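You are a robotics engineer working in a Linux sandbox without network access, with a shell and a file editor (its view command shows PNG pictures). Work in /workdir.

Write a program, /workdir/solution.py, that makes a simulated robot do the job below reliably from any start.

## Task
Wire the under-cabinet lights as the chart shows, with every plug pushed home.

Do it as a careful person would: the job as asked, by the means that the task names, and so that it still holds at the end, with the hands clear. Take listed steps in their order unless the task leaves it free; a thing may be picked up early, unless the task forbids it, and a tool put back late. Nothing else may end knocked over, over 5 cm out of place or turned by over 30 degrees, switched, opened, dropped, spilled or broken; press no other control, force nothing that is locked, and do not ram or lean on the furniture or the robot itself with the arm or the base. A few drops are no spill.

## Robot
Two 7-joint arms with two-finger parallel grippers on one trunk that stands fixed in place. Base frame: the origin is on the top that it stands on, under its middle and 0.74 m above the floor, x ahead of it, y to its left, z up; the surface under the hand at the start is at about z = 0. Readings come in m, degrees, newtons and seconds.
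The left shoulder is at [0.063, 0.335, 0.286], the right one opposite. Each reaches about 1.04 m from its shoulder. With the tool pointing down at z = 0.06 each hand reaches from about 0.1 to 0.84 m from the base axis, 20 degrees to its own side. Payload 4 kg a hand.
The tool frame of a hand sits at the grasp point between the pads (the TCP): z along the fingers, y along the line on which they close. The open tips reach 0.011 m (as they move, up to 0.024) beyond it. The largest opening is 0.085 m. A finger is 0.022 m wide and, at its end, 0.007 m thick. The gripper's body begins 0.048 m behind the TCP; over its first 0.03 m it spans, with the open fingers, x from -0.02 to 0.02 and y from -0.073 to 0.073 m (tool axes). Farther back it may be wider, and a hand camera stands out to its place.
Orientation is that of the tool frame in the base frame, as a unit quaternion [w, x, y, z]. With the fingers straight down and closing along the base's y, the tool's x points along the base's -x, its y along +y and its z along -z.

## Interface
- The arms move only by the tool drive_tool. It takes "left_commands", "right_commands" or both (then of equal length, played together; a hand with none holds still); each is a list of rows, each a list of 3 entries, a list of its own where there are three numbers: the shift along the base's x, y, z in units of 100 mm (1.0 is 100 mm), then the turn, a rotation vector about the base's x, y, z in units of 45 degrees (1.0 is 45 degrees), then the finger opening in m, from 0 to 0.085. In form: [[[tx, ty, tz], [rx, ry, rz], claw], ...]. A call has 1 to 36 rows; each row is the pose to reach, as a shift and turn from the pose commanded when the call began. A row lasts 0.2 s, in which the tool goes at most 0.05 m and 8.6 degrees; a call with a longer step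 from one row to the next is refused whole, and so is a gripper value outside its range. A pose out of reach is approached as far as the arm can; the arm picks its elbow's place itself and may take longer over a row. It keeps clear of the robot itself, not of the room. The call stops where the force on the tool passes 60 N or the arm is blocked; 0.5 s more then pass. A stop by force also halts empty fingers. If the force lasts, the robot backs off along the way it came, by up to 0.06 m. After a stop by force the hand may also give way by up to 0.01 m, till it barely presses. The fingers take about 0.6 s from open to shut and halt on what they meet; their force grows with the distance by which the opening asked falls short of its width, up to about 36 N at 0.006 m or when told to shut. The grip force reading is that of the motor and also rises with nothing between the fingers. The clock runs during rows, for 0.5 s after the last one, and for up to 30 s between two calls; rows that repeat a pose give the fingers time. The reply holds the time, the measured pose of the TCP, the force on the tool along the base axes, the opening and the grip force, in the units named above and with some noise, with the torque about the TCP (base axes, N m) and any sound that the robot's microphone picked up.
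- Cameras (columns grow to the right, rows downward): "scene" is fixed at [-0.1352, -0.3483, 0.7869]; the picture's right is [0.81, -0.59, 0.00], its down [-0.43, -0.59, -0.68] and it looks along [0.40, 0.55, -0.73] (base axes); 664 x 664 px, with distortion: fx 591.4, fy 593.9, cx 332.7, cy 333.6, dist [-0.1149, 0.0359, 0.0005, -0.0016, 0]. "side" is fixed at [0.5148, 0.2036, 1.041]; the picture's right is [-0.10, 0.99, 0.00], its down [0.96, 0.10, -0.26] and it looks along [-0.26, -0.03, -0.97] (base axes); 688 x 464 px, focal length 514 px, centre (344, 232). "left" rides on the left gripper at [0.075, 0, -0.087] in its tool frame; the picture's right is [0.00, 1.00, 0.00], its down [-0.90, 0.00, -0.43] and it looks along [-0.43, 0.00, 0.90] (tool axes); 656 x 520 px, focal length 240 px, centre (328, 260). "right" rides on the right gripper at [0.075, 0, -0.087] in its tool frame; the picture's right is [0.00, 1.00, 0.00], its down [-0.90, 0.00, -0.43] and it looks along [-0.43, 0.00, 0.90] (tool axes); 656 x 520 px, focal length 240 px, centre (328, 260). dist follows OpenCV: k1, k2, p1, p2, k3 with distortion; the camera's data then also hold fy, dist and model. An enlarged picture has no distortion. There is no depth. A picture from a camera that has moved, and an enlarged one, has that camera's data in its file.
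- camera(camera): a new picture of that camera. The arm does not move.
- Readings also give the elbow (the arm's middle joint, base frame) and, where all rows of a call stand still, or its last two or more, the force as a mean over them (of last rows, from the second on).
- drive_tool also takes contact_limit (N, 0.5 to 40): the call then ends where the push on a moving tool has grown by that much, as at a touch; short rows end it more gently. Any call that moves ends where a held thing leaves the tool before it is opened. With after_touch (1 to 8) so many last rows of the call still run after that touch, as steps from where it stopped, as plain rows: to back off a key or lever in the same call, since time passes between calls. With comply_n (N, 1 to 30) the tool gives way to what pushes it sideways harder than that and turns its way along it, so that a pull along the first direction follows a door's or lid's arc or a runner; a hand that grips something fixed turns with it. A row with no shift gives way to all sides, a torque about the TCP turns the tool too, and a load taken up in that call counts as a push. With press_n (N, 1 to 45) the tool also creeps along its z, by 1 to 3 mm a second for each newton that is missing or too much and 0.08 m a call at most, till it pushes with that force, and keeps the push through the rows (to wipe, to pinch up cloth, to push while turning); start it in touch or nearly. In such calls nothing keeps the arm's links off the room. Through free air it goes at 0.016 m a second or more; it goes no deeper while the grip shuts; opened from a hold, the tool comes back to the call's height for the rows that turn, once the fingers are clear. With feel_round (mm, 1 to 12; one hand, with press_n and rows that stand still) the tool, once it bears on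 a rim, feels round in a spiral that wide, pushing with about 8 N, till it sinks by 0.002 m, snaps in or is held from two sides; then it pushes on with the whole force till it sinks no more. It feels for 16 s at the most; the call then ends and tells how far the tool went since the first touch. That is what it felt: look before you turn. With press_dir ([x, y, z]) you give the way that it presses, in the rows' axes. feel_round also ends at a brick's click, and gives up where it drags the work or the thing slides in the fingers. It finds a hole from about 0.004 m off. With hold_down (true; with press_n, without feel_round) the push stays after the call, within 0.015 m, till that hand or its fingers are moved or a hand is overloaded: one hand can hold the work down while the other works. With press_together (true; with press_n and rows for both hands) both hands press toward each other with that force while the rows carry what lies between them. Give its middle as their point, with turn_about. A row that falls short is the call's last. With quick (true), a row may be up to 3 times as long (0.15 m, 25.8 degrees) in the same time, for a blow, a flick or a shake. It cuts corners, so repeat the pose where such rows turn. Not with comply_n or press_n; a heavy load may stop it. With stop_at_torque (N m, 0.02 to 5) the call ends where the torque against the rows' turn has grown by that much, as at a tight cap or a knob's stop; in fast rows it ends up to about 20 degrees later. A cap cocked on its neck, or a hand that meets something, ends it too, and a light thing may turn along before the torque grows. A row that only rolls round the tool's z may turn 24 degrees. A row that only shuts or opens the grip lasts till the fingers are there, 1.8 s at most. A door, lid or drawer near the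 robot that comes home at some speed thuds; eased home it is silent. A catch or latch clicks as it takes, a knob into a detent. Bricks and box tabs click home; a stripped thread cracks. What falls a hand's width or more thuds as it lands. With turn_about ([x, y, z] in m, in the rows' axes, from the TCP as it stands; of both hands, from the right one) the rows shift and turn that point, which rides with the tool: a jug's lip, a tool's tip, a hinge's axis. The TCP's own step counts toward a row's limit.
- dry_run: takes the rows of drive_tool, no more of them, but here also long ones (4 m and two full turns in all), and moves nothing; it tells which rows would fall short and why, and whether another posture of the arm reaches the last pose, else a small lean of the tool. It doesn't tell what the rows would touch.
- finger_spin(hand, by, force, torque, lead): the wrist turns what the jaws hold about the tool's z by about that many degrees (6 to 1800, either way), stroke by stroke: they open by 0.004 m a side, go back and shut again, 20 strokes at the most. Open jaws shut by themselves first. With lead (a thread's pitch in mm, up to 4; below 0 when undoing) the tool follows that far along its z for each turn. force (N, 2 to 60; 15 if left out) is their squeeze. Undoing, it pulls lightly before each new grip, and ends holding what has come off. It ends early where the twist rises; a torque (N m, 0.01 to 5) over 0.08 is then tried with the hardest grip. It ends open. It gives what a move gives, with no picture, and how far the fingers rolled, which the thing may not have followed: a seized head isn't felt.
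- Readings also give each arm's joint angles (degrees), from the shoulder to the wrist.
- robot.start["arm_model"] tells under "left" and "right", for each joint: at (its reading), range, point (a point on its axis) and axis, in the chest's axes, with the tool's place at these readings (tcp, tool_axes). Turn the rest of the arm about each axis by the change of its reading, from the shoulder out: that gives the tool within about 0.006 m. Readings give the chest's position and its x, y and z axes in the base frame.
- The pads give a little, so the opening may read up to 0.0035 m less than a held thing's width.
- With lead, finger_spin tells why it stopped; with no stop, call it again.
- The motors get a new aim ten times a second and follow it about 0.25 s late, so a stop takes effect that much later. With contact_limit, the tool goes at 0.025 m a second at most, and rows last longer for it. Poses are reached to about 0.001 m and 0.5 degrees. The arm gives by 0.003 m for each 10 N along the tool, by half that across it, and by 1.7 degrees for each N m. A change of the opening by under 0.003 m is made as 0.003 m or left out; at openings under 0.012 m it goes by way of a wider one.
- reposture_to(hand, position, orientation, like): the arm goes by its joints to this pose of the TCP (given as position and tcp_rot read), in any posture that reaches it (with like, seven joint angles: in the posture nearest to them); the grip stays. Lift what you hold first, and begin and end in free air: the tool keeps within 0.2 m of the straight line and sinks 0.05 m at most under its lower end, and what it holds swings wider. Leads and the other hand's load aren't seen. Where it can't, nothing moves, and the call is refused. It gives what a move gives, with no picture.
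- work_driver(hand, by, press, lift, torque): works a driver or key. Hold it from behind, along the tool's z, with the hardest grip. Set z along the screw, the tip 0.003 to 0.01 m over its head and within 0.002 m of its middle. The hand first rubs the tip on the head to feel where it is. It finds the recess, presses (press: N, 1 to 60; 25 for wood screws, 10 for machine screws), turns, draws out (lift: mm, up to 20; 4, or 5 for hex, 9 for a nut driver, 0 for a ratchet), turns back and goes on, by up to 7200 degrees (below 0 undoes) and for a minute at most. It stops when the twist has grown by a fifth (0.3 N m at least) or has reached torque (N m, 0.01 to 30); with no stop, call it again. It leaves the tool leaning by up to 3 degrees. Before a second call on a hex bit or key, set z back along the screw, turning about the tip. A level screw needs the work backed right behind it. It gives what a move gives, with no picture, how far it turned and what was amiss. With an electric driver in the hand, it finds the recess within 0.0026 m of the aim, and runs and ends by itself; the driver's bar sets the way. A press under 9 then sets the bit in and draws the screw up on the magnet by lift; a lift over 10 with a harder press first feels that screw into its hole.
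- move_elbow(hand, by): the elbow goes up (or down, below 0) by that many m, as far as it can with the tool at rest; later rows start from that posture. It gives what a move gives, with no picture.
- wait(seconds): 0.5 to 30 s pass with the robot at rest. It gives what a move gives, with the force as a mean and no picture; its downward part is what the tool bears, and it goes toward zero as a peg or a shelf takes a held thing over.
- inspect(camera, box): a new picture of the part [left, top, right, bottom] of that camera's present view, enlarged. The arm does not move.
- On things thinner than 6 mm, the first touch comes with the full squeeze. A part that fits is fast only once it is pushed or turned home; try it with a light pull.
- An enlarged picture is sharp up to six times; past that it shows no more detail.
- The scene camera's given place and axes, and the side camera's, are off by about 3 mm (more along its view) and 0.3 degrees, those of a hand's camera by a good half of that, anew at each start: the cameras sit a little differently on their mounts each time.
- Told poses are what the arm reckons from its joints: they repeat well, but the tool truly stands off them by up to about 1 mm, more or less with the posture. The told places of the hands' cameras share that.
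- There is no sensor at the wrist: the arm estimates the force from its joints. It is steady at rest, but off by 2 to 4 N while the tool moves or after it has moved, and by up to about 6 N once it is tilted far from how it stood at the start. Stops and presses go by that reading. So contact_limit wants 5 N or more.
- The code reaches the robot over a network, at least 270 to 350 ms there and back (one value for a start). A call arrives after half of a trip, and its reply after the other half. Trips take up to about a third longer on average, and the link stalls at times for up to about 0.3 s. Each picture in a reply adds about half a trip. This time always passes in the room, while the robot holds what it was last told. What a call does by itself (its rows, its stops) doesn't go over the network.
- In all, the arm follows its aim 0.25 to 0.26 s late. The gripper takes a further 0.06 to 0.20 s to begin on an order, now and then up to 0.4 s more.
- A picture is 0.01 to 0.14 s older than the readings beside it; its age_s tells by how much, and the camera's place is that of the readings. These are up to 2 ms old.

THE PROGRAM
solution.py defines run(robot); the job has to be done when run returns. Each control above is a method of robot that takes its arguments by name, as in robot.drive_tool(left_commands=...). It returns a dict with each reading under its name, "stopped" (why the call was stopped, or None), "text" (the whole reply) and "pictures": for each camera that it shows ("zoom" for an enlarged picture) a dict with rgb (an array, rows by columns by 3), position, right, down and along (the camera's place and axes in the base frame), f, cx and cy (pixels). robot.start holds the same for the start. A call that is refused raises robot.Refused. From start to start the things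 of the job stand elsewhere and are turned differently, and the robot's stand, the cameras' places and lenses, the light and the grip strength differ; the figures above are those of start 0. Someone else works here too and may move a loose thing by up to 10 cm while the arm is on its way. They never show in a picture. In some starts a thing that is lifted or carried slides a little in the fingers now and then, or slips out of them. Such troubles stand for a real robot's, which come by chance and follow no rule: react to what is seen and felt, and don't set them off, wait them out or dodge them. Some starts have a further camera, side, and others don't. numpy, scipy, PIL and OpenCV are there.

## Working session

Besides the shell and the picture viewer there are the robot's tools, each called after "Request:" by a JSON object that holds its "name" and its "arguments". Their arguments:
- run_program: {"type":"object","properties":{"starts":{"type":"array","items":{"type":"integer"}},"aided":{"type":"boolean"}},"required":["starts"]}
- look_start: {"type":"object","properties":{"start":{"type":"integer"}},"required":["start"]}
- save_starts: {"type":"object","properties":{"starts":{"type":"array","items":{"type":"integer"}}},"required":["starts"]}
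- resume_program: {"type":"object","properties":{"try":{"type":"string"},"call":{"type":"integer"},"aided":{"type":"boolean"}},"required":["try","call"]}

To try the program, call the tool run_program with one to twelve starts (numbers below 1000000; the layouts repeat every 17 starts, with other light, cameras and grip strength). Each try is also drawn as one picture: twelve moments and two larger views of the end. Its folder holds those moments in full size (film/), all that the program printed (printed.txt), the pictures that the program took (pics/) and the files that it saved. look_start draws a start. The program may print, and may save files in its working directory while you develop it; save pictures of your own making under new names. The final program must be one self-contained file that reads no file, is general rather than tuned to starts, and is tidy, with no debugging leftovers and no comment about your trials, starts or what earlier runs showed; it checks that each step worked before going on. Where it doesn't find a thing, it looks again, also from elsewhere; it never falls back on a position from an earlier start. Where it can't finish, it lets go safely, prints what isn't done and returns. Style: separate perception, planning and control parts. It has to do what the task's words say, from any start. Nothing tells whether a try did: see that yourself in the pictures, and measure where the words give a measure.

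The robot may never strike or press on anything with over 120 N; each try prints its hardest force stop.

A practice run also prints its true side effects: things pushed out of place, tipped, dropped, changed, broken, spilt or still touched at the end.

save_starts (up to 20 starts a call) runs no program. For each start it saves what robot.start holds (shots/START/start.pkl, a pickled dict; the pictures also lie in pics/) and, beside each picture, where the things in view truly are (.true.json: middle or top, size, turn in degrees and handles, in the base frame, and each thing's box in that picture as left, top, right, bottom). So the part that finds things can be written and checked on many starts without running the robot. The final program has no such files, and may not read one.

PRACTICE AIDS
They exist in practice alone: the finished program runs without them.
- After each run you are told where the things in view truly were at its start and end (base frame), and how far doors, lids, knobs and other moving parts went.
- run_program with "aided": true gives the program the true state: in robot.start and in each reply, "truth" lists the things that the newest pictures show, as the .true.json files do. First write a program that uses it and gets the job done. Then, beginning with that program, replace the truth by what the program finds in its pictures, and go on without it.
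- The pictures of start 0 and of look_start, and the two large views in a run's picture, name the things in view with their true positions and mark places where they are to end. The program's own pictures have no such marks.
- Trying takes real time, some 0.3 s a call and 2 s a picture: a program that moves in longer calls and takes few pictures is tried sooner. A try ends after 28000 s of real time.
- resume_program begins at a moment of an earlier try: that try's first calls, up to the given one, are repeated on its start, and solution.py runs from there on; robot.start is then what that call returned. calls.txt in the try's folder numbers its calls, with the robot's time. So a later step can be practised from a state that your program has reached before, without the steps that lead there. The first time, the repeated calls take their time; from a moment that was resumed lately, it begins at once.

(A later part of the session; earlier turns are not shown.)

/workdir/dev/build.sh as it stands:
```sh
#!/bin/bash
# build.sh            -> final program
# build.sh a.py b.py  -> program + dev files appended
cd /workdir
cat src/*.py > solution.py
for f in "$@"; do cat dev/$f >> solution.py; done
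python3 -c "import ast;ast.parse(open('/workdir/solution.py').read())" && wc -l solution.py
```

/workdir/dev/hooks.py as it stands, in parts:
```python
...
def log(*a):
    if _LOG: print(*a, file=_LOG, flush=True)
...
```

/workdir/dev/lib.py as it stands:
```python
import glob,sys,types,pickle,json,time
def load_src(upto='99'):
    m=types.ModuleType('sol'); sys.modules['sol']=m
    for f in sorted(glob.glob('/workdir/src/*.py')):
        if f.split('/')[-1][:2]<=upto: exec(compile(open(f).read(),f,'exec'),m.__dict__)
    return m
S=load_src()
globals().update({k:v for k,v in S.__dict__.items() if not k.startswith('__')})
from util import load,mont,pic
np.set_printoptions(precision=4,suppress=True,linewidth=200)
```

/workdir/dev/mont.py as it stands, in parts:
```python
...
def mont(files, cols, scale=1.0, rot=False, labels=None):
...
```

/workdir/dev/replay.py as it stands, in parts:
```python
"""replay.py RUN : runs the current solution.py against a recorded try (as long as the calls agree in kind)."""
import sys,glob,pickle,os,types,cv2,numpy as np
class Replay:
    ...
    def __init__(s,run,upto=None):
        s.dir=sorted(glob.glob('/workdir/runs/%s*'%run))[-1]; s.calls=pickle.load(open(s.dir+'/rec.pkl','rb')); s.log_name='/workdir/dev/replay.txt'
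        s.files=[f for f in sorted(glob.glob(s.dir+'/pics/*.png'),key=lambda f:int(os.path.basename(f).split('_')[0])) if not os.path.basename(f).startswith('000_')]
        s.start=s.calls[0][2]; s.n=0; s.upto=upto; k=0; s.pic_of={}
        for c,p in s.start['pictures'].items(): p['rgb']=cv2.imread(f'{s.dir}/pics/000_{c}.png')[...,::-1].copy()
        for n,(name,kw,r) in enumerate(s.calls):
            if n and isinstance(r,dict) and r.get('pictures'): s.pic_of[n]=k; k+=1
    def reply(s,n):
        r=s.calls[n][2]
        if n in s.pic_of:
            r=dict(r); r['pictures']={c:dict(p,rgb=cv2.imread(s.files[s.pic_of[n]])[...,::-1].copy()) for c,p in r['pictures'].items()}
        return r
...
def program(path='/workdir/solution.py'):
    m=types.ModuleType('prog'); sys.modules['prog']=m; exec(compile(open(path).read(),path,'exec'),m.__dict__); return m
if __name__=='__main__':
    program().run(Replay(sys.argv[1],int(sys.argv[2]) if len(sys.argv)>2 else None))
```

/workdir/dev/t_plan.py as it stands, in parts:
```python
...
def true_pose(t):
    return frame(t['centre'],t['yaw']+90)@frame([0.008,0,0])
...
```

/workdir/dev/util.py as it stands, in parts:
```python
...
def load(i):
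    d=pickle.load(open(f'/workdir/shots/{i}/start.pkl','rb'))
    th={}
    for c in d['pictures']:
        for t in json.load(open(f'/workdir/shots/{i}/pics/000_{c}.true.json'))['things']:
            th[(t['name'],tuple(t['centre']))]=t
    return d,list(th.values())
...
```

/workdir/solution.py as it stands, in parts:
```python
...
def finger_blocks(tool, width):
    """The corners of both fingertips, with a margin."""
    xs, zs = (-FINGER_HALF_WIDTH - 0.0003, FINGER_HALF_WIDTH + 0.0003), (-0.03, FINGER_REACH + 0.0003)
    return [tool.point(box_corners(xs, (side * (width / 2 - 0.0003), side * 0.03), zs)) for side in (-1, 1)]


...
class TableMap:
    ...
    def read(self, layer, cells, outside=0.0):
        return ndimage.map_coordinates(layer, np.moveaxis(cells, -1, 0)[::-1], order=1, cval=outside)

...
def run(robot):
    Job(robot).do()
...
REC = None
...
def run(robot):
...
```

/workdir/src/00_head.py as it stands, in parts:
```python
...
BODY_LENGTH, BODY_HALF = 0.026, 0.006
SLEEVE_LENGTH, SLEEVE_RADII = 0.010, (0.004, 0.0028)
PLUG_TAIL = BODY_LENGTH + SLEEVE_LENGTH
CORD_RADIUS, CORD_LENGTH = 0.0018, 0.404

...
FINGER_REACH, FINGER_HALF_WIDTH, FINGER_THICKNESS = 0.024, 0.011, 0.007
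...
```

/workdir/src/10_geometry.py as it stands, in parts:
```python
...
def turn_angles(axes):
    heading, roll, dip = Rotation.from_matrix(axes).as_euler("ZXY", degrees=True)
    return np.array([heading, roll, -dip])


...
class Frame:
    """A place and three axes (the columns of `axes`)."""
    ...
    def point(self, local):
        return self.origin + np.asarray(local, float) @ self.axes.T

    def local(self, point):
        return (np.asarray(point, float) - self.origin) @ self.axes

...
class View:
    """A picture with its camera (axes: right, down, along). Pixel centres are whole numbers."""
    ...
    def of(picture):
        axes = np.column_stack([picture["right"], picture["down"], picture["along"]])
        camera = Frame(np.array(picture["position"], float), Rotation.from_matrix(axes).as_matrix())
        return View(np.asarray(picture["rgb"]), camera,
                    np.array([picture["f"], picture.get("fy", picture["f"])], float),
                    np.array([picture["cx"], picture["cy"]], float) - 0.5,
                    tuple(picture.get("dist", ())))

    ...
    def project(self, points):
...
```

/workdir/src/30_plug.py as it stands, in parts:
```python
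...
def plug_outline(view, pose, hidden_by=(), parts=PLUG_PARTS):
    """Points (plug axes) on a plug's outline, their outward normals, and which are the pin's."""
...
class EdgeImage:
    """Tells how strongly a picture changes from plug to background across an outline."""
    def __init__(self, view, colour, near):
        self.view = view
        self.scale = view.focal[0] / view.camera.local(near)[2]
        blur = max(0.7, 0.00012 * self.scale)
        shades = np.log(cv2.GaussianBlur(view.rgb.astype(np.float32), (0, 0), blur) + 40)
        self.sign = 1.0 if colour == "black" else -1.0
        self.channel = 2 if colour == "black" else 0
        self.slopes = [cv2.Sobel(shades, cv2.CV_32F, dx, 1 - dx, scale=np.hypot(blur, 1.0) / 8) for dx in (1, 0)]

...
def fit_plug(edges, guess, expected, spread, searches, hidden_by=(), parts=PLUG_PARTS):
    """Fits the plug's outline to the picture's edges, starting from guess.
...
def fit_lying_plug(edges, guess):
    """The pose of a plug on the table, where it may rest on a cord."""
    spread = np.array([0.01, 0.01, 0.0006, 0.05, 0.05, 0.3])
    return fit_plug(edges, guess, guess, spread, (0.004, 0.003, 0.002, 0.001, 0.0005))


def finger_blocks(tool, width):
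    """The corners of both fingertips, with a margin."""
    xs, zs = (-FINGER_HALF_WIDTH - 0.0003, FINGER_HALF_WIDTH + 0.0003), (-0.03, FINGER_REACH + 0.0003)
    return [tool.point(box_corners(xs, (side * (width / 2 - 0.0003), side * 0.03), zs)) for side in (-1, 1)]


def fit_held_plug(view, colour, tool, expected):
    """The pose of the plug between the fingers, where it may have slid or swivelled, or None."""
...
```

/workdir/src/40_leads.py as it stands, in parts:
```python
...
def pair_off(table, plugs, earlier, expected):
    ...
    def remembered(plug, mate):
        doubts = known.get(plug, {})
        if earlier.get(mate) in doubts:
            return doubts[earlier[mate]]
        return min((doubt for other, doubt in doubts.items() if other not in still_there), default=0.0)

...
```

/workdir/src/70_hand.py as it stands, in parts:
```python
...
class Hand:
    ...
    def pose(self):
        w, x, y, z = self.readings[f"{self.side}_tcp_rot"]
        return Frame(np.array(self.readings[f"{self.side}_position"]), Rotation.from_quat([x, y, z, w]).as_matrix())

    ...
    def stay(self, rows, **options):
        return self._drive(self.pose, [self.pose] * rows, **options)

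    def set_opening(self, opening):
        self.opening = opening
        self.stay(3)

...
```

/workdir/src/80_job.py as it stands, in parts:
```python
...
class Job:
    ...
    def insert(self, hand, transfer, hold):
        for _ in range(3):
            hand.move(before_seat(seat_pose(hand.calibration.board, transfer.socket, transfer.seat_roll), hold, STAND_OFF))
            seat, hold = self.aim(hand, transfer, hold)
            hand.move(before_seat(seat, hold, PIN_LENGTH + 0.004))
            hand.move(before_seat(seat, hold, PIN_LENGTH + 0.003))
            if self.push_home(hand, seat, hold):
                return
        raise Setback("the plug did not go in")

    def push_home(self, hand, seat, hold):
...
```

```bash
cd /workdir; sed -i 's/if not l.startswith((.left_., .right_., .chest., .time., .stops so far.))/if not l.startswith(("left_", "right_", "chest", "time", "stops so far", "left joints", "right joints"))/' dev/hooks.py; sed 's/\["[a-z]* joints allow[^"]*"\]//; s/"[a-z]* joints allow[^"]*", //' runs/007_start0/log.txt | sed -n '26,70p' | cut -c1-330
```

```text
   #24 pic8 inspect {'camera': 'right', 'box': [0, 0, 370, 293]}
   #25 pic9 inspect {'camera': 'right', 'box': [286, 0, 656, 293]}
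survey [3.4s] y=0.26 b[0.316 0.237]h6>1 c112 | b[0.321 0.181]h6>0 c112 | b[0.375 0.431]h-10>3 c114 | b[0.386 0.486]h-10>2 c114 | w[0.359 0.113]h-12>None cinf
finger_room [0.0s] b[0.386 0.486]h-10 0.002 err [ 0.3025  0.4642 -0.0993] dh 1.1
finger_room [0.0s] b[0.375 0.431]h-10 0.002 err [ 0.2855  0.5162 -0.2414] dh 1.2
plan_transfer [0.1s] left b[0.375 0.431]h-10 -> DIMMER IN pitch 0 roll 0 seat -10 cost 1.6
   #26 t59.8 r 21  [ 0.2316 -0.4957  0.3369] [-135.7    2.1    0.1] F [-0.4, 1.4, -0.6] w 0.0853 j7 79.1 
   #27 t61.2 r 3  [ 0.2167 -0.5567  0.3404] [-149.    -0.3    0.2] F [0.1, 1.9, -1.3] w 0.0853 j7 81.5 
   #28 t66.3 l 21  [0.3359 0.4713 0.1665] [-73.   -0.4  -1.1] F [-0.5, -0.5, -0.2] w 0.0853 j7 -73.4 
   #29 t69.2 l 10  [0.3763 0.4311 0.086 ] [-10.   -0.2  -1.5] F [-0.4, 0.3, 0.5] w 0.0853 j7 -126.3 
   #30 pic10 inspect {'camera': 'left', 'box': [254, 197, 402, 315]}
finger_room [0.0s] b[0.376 0.432]h-11 0.002 err [ 0.1598  1.433  -0.3207] dh 0.1
   #31 t72.0 l 6  [0.3735 0.4327 0.0459] [-10.7   0.2  -0. ] F [-1.2, -1.0, 0.1] w 0.0187 j7 -118.2 
   #32 t73.9 l 2 {'contact_limit': 9} [0.3728 0.4323 0.0256] [-11.3   0.    0.3] F [0.0, -0.9, -0.1] w 0.0187 j7 -114.2 
   #33 t75.8 l 3  [0.373  0.4323 0.0259] [-11.3   0.    0.3] F [0.2, -1.0, 0.1] w 0.012 j7 -114.2 
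   #34 t78.0 l 7  [0.3558 0.3423 0.0526] [  0.6 -10.3   0.2] F [0.5, 0.4, -1.5] w 0.012 j7 -121.4 
   #35 t79.3 l 2  [0.3554 0.3427 0.0517] [ 0.1 -9.9  0.5] F [0.3, -0.3, -0.8] w 0.012 j7 -120.9 
   #36 pic11 inspect {'camera': 'left', 'box': [217, 242, 437, 417]}
sight_sockets [0.0s] ['DIMMER IN'] of ['DIMMER IN'] miss [0.7123 0.0185]
fit_held_plug [0.2s] match 0.62 0.93 moved [ 4.3607  0.1232 -3.6913] [ 0.2 -0.   1.7] err [ 5.1657  1.3327 -4.04  ] dh 0.6
   #37 t81.8 l 4  [0.3994 0.3438 0.056 ] [ -0.2 -10.1  -1.2] F [0.1, -0.7, -0.5] w 0.012 j7 -128.9 
   #38 t83.0 l 2  [0.4002 0.3448 0.056 ] [-0.2 -9.8 -1.6] F [0.7, 0.1, -0.6] w 0.012 j7 -129.8 
   #39 t84.8 l 1 {'contact_limit': 7} [0.4084 0.344  0.0563] [-0.2 -9.8 -1.6] F [0.3, 0.6, -0.4] w 0.012 j7 -130.6 ["stopped in row 1 (left hand): the force on the tool changed by as much as was asked; the commanded pose now lies on the row's line, as far along as the tool got"]
   #40 t87.6 l 10 {'press_n': 14, 'press_dir': [1.0, 0.0, 0.0]} [0.4132 0.3437 0.0531] [  0.  -10.   -3.1] F [-14.4, -1.5, -1.6] w 0.012 j7 -132.1 
   #41 t90.5 l 10 {'press_n': 24, 'press_dir': [1.0, 0.0, 0.0]} [0.4148 0.3438 0.0531] [  0.1 -10.   -3.8] F [-23.9, -0.2, 1.6] w 0.012 j7 -132.9 
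   #42 t93.4 l 10 {'press_n': 34, 'press_dir': [1.0, 0.0, 0.0]} [0.4218 0.3435 0.0511] [  0.1 -10.1  -4.7] F [-32.6, 0.3, -1.5] w 0.012 j7 -134.0 ['heard: snap']
push_home [0.0s] True at [ 7.2288  0.2958 -5.9934]
   #43 t95.0 l 3  [0.4218 0.3393 0.0515] [  0.5 -10.3  -3.8] F [-33.9, -5.4, 1.7] w 0.0192 j7 -133.7 
   #44 t96.8 l 4  [0.4453 0.3531 0.1001] [ 0.  -9.9 -1.4] F [0.3, 0.3, 0.1] w 0.0187 j7 -137.6 
   #45 t99.3 l 8  [0.2926 0.4579 0.3002] [ 1.   0.  -0.1] F [-0.8, -1.2, -1.6] w 0.0853 j7 -159.7 
   #46 pic12 inspect {'camera': 'left', 'box': [0, 0, 370, 293]}
   #47 pic13 inspect {'camera': 'left', 'box': [286, 0, 656, 293]}
survey raised KeyError(None)
survey raised KeyError(None)
Traceback (most recent call last):
  File "solution.py", line 1602, in run
    try: _run(REC)
         ~~~~^^^^^
  File "solution.py", line 1544, in run
    Job(robot).do()
    ~~~~~~~~~~~~~^^
  File "solution.py", line 1364, in do
    self.wire(link)
    ~~~~~~~~~^^^^^^
  File "solution.py", line 1396, in wire
```

```bash
cd /workdir/dev; cat > t_held.py <<'E'
from lib import *
from replay import Replay
from t_plan import true_pose
def tool_of(r,h):
    q=r[h+'_tcp_rot']; return Frame(np.array(r[h+'_position']),Rotation.from_quat([*q[1:],q[0]]).as_matrix())
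def overlay(view,poses,sc=2,hidden=()):
    im=cv2.resize(view.rgb[...,::-1],None,fx=sc,fy=sc,interpolation=cv2.INTER_CUBIC)
    for pose,col in zip(poses,[(0,255,0),(0,0,255),(255,0,0)]):
        pts,n,pin=plug_outline(view,pose,hidden)
        for q in (view.project(pose.point(pts))+0.5)*sc-0.5: cv2.circle(im,tuple(np.int32(np.round(q))),1,col,-1)
    return im
if __name__=='__main__':
    R=Replay('007'); r=R.reply(36); v=View.of(r['pictures']['zoom'])
    T=min((true_pose(t) for t in r['truth'] if 'plug' in t['name']),key=lambda p:-p.origin[2]); print([t for t in r['truth'] if 'plug' in t['name']])
    r2=R.reply(30); v2=View.of(r2['pictures']['zoom'])
    cv2.imwrite('m0.png',np.hstack([overlay(v,[])[::-1,::-1][:,300:1012],overlay(v2,[])[::-1,::-1][:,300:1012]]))
E
python3 t_held.py
```

```text
[{'name': 'black plug', 'centre': [0.391, 0.483, 0.006], 'size': [0.012, 0.012, 0.036], 'yaw': -75.0, 'tilt': 90, 'foot_top_z': [0.0, 0.012]}, {'name': 'black plug', 'centre': [0.362, 0.338, 0.032], 'size': [0.012, 0.012, 0.036], 'yaw': -90.0, 'tilt': 90, 'foot_top_z': [0.025, 0.039]}, {'name': 'black plug', 'centre': [0.32, 0.237, 0.006], 'size': [0.012, 0.012, 0.036], 'yaw': -85.0, 'tilt': 90, 'foot_top_z': [0.0, 0.012]}, {'name': 'black plug', 'centre': [0.325, 0.182, 0.006], 'size': [0.012, 0.012, 0.036], 'yaw': -84.0, 'tilt': 88, 'foot_top_z': [0.0, 0.013]}, {'name': 'white plug', 'centre': [0.362, 0.113, 0.006], 'size': [0.012, 0.012, 0.036], 'yaw': -102.0, 'tilt': 90, 'foot_top_z': [0.0, 0.012]}, {'name': 'white plug', 'centre': [0.351, 0.059, 0.006], 'size': [0.012, 0.012, 0.036], 'yaw': -102.0, 'tilt': 90, 'foot_top_z': [0.0, 0.012]}, {'name': 'white plug', 'centre': [0.303, -0.011, 0.006], 'size': [0.012, 0.012, 0.036], 'yaw': -95.0, 'tilt': 90, 'foot_top_z': [0.0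, 0.012]}, {'name': 'white plug', 'centre': [0.286, -0.07, 0.006], 'size': [0.012, 0.012, 0.036], 'yaw': -104.0, 'tilt': 89, 'foot_top_z': [0.0, 0.012]}, {'name': 'white plug', 'centre': [0.303, -0.155, 0.006], 'size': [0.012, 0.012, 0.036], 'yaw': -110.0, 'tilt': 90, 'foot_top_z': [0.0, 0.012]}, {'name': 'white plug', 'centre': [0.281, -0.207, 0.006], 'size': [0.012, 0.012, 0.036], 'yaw': -113.0, 'tilt': 90, 'foot_top_z': [0.0, 0.012]}]
```

View /workdir/dev/m0.png

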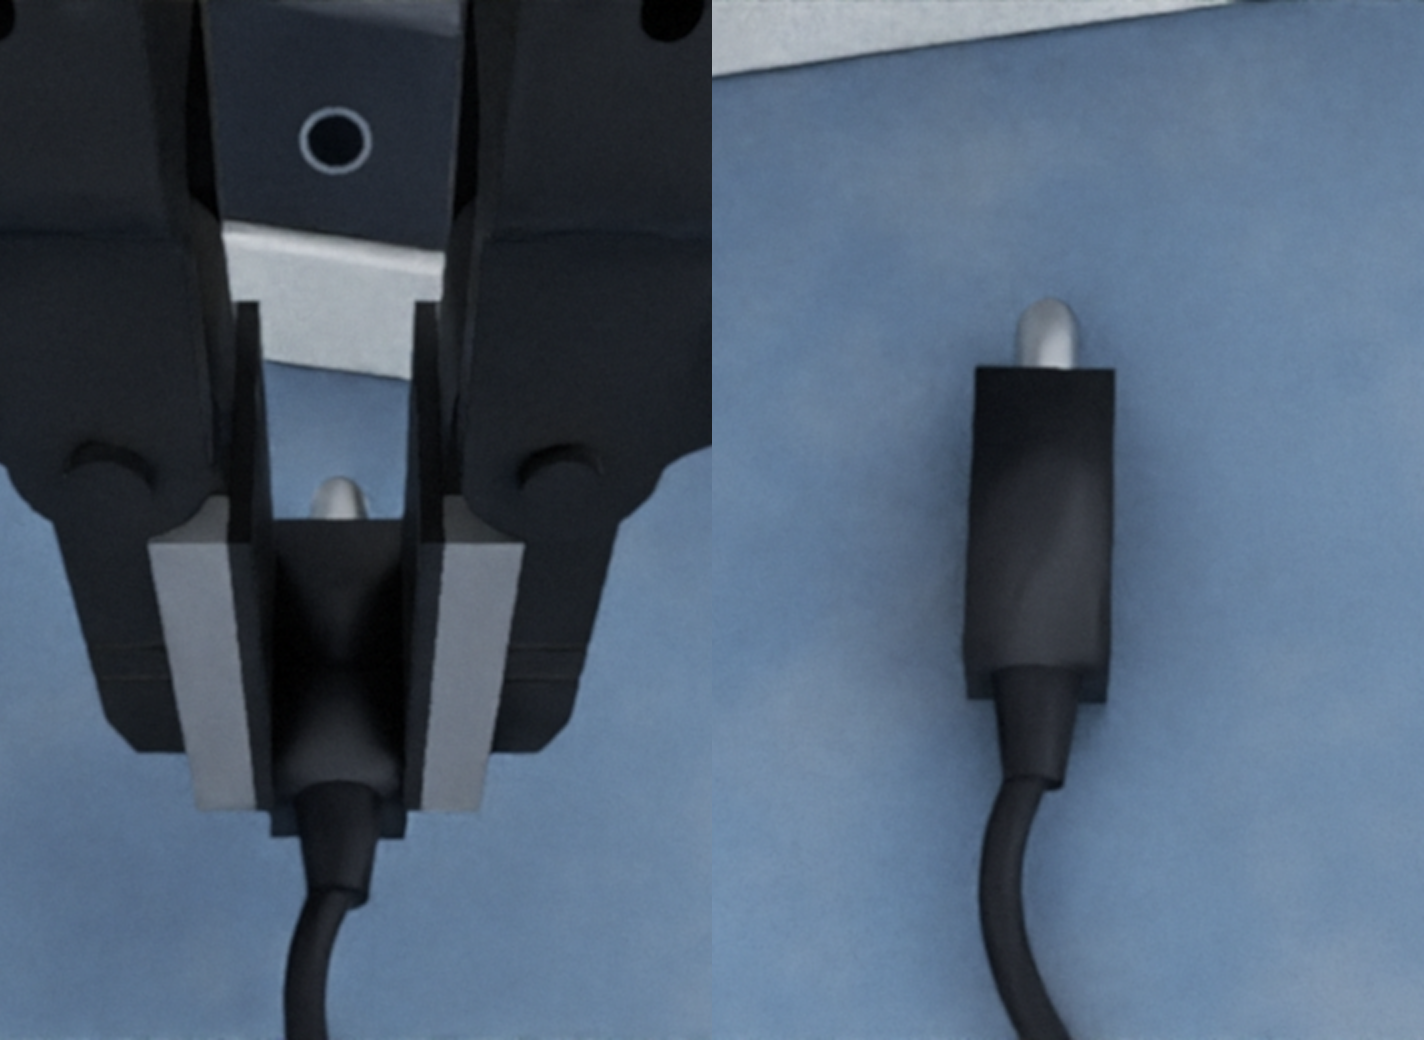

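```bash
cd /workdir/dev; cat >> replay.py <<'E'
def capture(run,names,upto=None,path=None):
    """Replays with the try's own program (or another), and gives the arguments and results of the named functions."""
    R=Replay(run,upto); m=program(path or R.dir+'/solution.py'); got={n:[] for n in names}
    for n in names:
        owner,attr=(getattr(m,n.split('.')[0]),n.split('.')[1]) if '.' in n else (m,n)
        def wrap(f,n=n):
            def g(*a,**k):
                e=[a,None,R.n,m.REC.truth]; got[n].append(e); e[1]=f(*a,**k); return e[1]
            return g
        setattr(owner,attr,wrap(getattr(owner,attr)))
    m.run(R); return got
E
python3 - <<'E'
s=open('replay.py').read()
a=s.index("if __name__"); b=s.index("def capture")
open('replay.py','w').write(s[:a]+s[b:]+s[a:b])
E
cat > t_h2.py <<'E'
from t_held import *
from replay import capture
g=capture('007',['fit_held_plug','Job.look_closely','finger_room'],37)
(view,col,tool,exp),fit,n,truth=g['fit_held_plug'][0]
table=g['Job.look_closely'][0][1]; pl=g['finger_room'][-1][0][1]
F=lambda f:Frame(f.origin,f.axes); V=lambda v:View(v.rgb,F(v.camera),v.focal,v.centre)
pickle.dump(dict(view=V(view),tool=F(tool),exp=F(exp),fit=F(fit.pose),v2=V(table.views[0]),p2=F(pl.pose)),open('h2.pkl','wb'))
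def crop(v,poses,c,hidden=()):
    im=overlay(v,poses,4,hidden); x,y=np.int32((v.project(c)+0.5)*4); return im[max(y-560,0):y+560,x-240:x+240][::-1,::-1]
cv2.imwrite('m0.png',mont([crop(view,[exp],exp.point([-0.015,0,0])),crop(view,[fit.pose],exp.point([-0.015,0,0]),finger_blocks(tool,0.012)),crop(table.views[0],[pl.pose],pl.pose.point([-0.015,0,0]))],3))
E
python3 t_h2.py
```

```text
replay ends at 38
```

View /workdir/dev/m0.png

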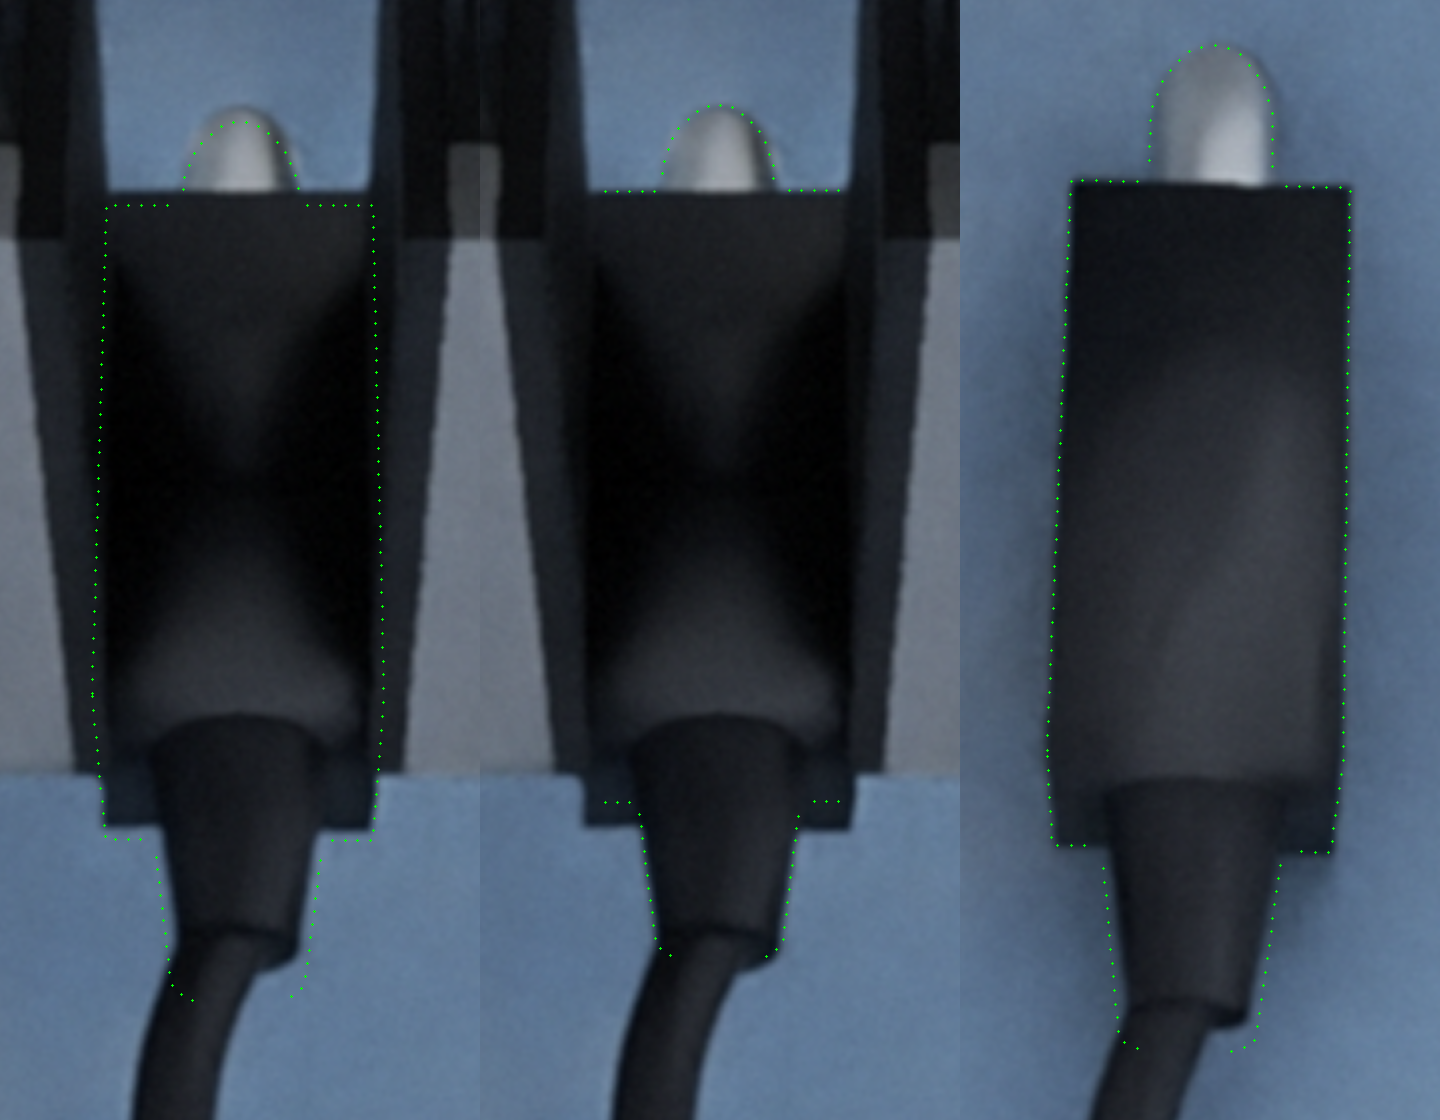

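```bash
cd /workdir; python3 - <<'E'
def sub(p,a,b):
    s=open('/workdir/src/'+p).read(); assert a in s,(p,a); open('/workdir/src/'+p,'w').write(s.replace(a,b))
sub('00_head.py',"0.010, (0.004, 0.0028)","0.009, (0.0036, 0.0024)")
sub('00_head.py',"0.0018, 0.404","0.0018, 0.406")
sub('30_plug.py',"shades = np.log(cv2.GaussianBlur(view.rgb.astype(np.float32), (0, 0), blur) + 40)",
 "shades = cv2.GaussianBlur(view.rgb.astype(np.float32), (0, 0), blur) / np.float32(np.percentile(view.rgb[::8, ::8], 70) + 20)")
sub('40_leads.py',"if earlier.get(mate) in doubts:","if mate in earlier and earlier[mate] in doubts:")
sub('30_plug.py',"side * (width / 2 - 0.0003)","side * (width / 2 + 0.0002)")
sub('30_plug.py',"(-FINGER_HALF_WIDTH - 0.0003, FINGER_HALF_WIDTH + 0.0003), (-0.03, FINGER_REACH + 0.0003)","(-FINGER_HALF_WIDTH, FINGER_HALF_WIDTH), (-0.03, FINGER_REACH)")
sub('80_job.py','''            if self.push_home(hand, seat, hold):
''','''            snapped = self.push_home(hand, seat, hold)
            hand.ease_off(seat.axes[:, 0])
            if snapped:
''')
sub('70_hand.py','''    def set_opening(''','''    def ease_off(self, way):
        """Takes back a push along that way."""
        for _ in range(3):
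            if -np.dot(self.force, way) > 6:
                self.stay(6, press_n=3, press_dir=way.tolist())

    def set_opening(''')
E
cd dev; cat > t_h3.py <<'E'
from t_held import *
D=pickle.load(open('h2.pkl','rb')); view,tool,exp=D['view'],D['tool'],D['exp']
fit=fit_held_plug(view,'black',tool,exp); print(fit.body_match,fit.end_match,exp.local(fit.pose.origin)*1000,turn_angles(exp.axes.T@fit.pose.axes))
e=EdgeImage(view,'black',exp.origin); hid=finger_blocks(tool,0.012)
f2=fit_plug(e,exp,exp,np.array([0.006,0.0007,0.005,0.01,0.2,0.01]),(0.003,0.002,0.001,0.0005),hid); print(f2.body_match,f2.end_match,exp.local(f2.pose.origin)*1000,turn_angles(exp.axes.T@f2.pose.axes))
f3=fit_lying_plug(EdgeImage(D['v2'],'black',D['p2'].origin),D['p2']); print(f3.match,f3.pose.origin)
def crop(v,poses,c,hidden=()):
    im=overlay(v,poses,4,hidden); x,y=np.int32((v.project(c)+0.5)*4); return im[max(y-560,0):y+560,x-240:x+240][::-1,::-1]
cv2.imwrite('m0.png',mont([crop(view,[fit.pose],exp.point([-0.015,0,0]),hid),crop(view,[f2.pose],exp.point([-0.015,0,0]),hid),crop(D['v2'],[f3.pose],f3.pose.point([-0.015,0,0]))],3,0.75))
E
python3 t_h3.py
```

```text
0.7391304347826086 0.9166666666666666 [0.1638 0.0875 0.8495] [0.1426 0.0351 0.9751]
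0.782608695652174 0.9166666666666666 [0.0014 0.0876 1.0423] [0.14   0.0525 0.76  ]
0.9215686274509804 [0.3881 0.4299 0.0061]
```

View /workdir/dev/m0.png

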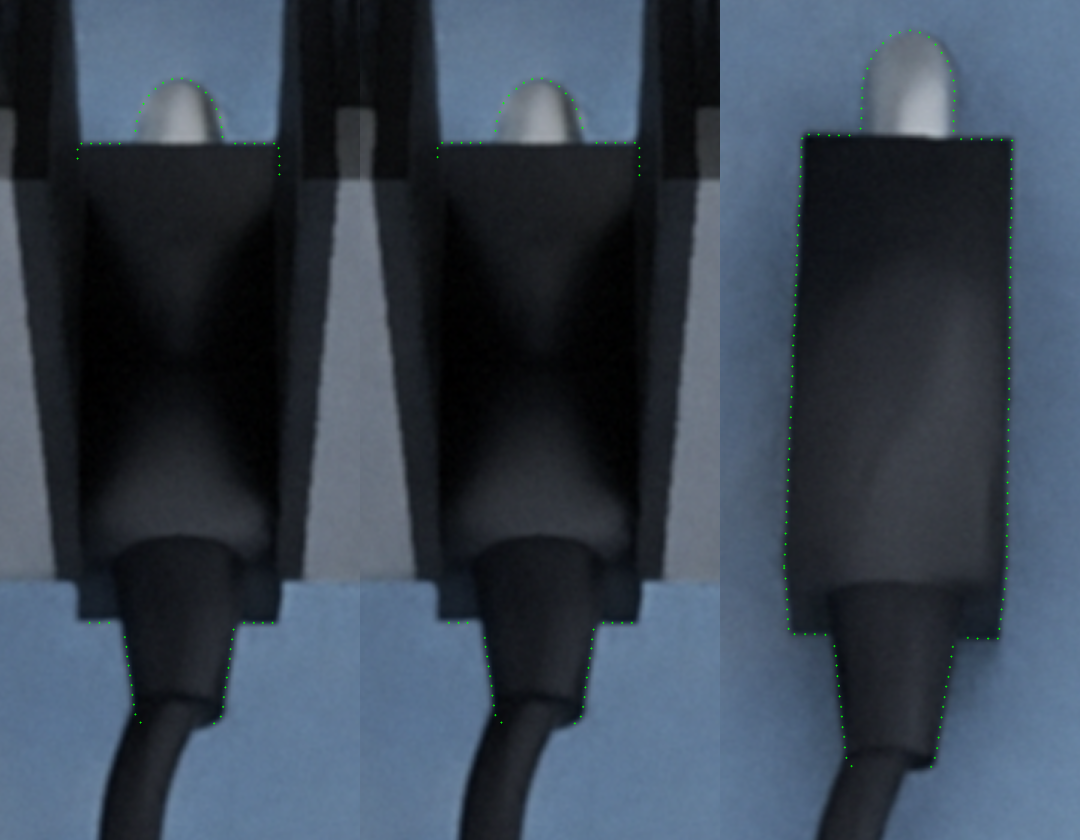

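```bash
cd /workdir; sed -i 's/side \* (width \/ 2 + 0.0002)/side * width \/ 2/' src/30_plug.py; dev/build.sh hooks.py spies.py
```

```text
1626 solution.py
```

Request:
{"name": "run_program", "arguments": {"starts": [0], "aided": true}}

```text
start 0: the program ran to its end; ended at 476 s after 232 calls; force stops 0; side effects: none; picture: runs/008_start0/film.png
truly, at the start (base frame, m): black link lead middle [0.279, 0.479, 0.002]; black plug middle [0.391, 0.485, 0.006], turned -101.0 degrees; black plug middle [0.38, 0.43, 0.006], turned -101.0 degrees; black link lead middle [0.215, 0.2, 0.003]; black plug middle [0.32, 0.237, 0.006], turned -85.0 degrees; black plug middle [0.325, 0.182, 0.006], turned -84.0 degrees; white link lead middle [0.251, 0.107, 0.003]; white plug middle [0.362, 0.113, 0.006], turned -102.0 degrees; white plug middle [0.351, 0.059, 0.006], turned -102.0 degrees; white link lead middle [0.187, -0.021, 0.003]; white plug middle [0.303, -0.011, 0.006], turned -95.0 degrees; white plug middle [0.286, -0.07, 0.006], turned -104.0 degrees; white link lead middle [0.191, -0.141, 0.002]; white plug middle [0.303, -0.155, 0.006], turned -110.0 degrees; white plug middle [0.281, -0.207, 0.006], turned -113.0 degrees; wiring chart middle [0.676, 0.106, 0.133], turned -92.0 degrees
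truly, at the end (base frame, m): black link lead middle [0.316, 0.375, 0.014]; black plug middle [0.423, 0.42, 0.032], turned -90.0 degrees; black plug middle [0.424, 0.339, 0.031], turned -90.0 degrees; black link lead middle [0.317, 0.206, 0.012]; black plug middle [0.424, 0.301, 0.031], turned -90.0 degrees; black plug middle [0.424, 0.117, 0.031], turned -90.0 degrees; white link lead middle [0.319, 0.099, 0.013]; white plug middle [0.424, 0.205, 0.031], turned -90.0 degrees; white plug middle [0.424, 0.003, 0.031], turned -90.0 degrees; white link lead middle [0.318, -0.011, 0.013]; white plug middle [0.423, 0.079, 0.032], turned -91.0 degrees; white plug middle [0.424, -0.1, 0.031], turned -90.0 degrees; white link lead middle [0.324, -0.089, 0.013]; white plug middle [0.424, 0.041, 0.031], turned -90.0 degrees; white plug middle [0.424, -0.215, 0.031], turned -90.0 degrees; wiring chart middle [0.676, 0.106, 0.133], turned -92.0 degrees
```

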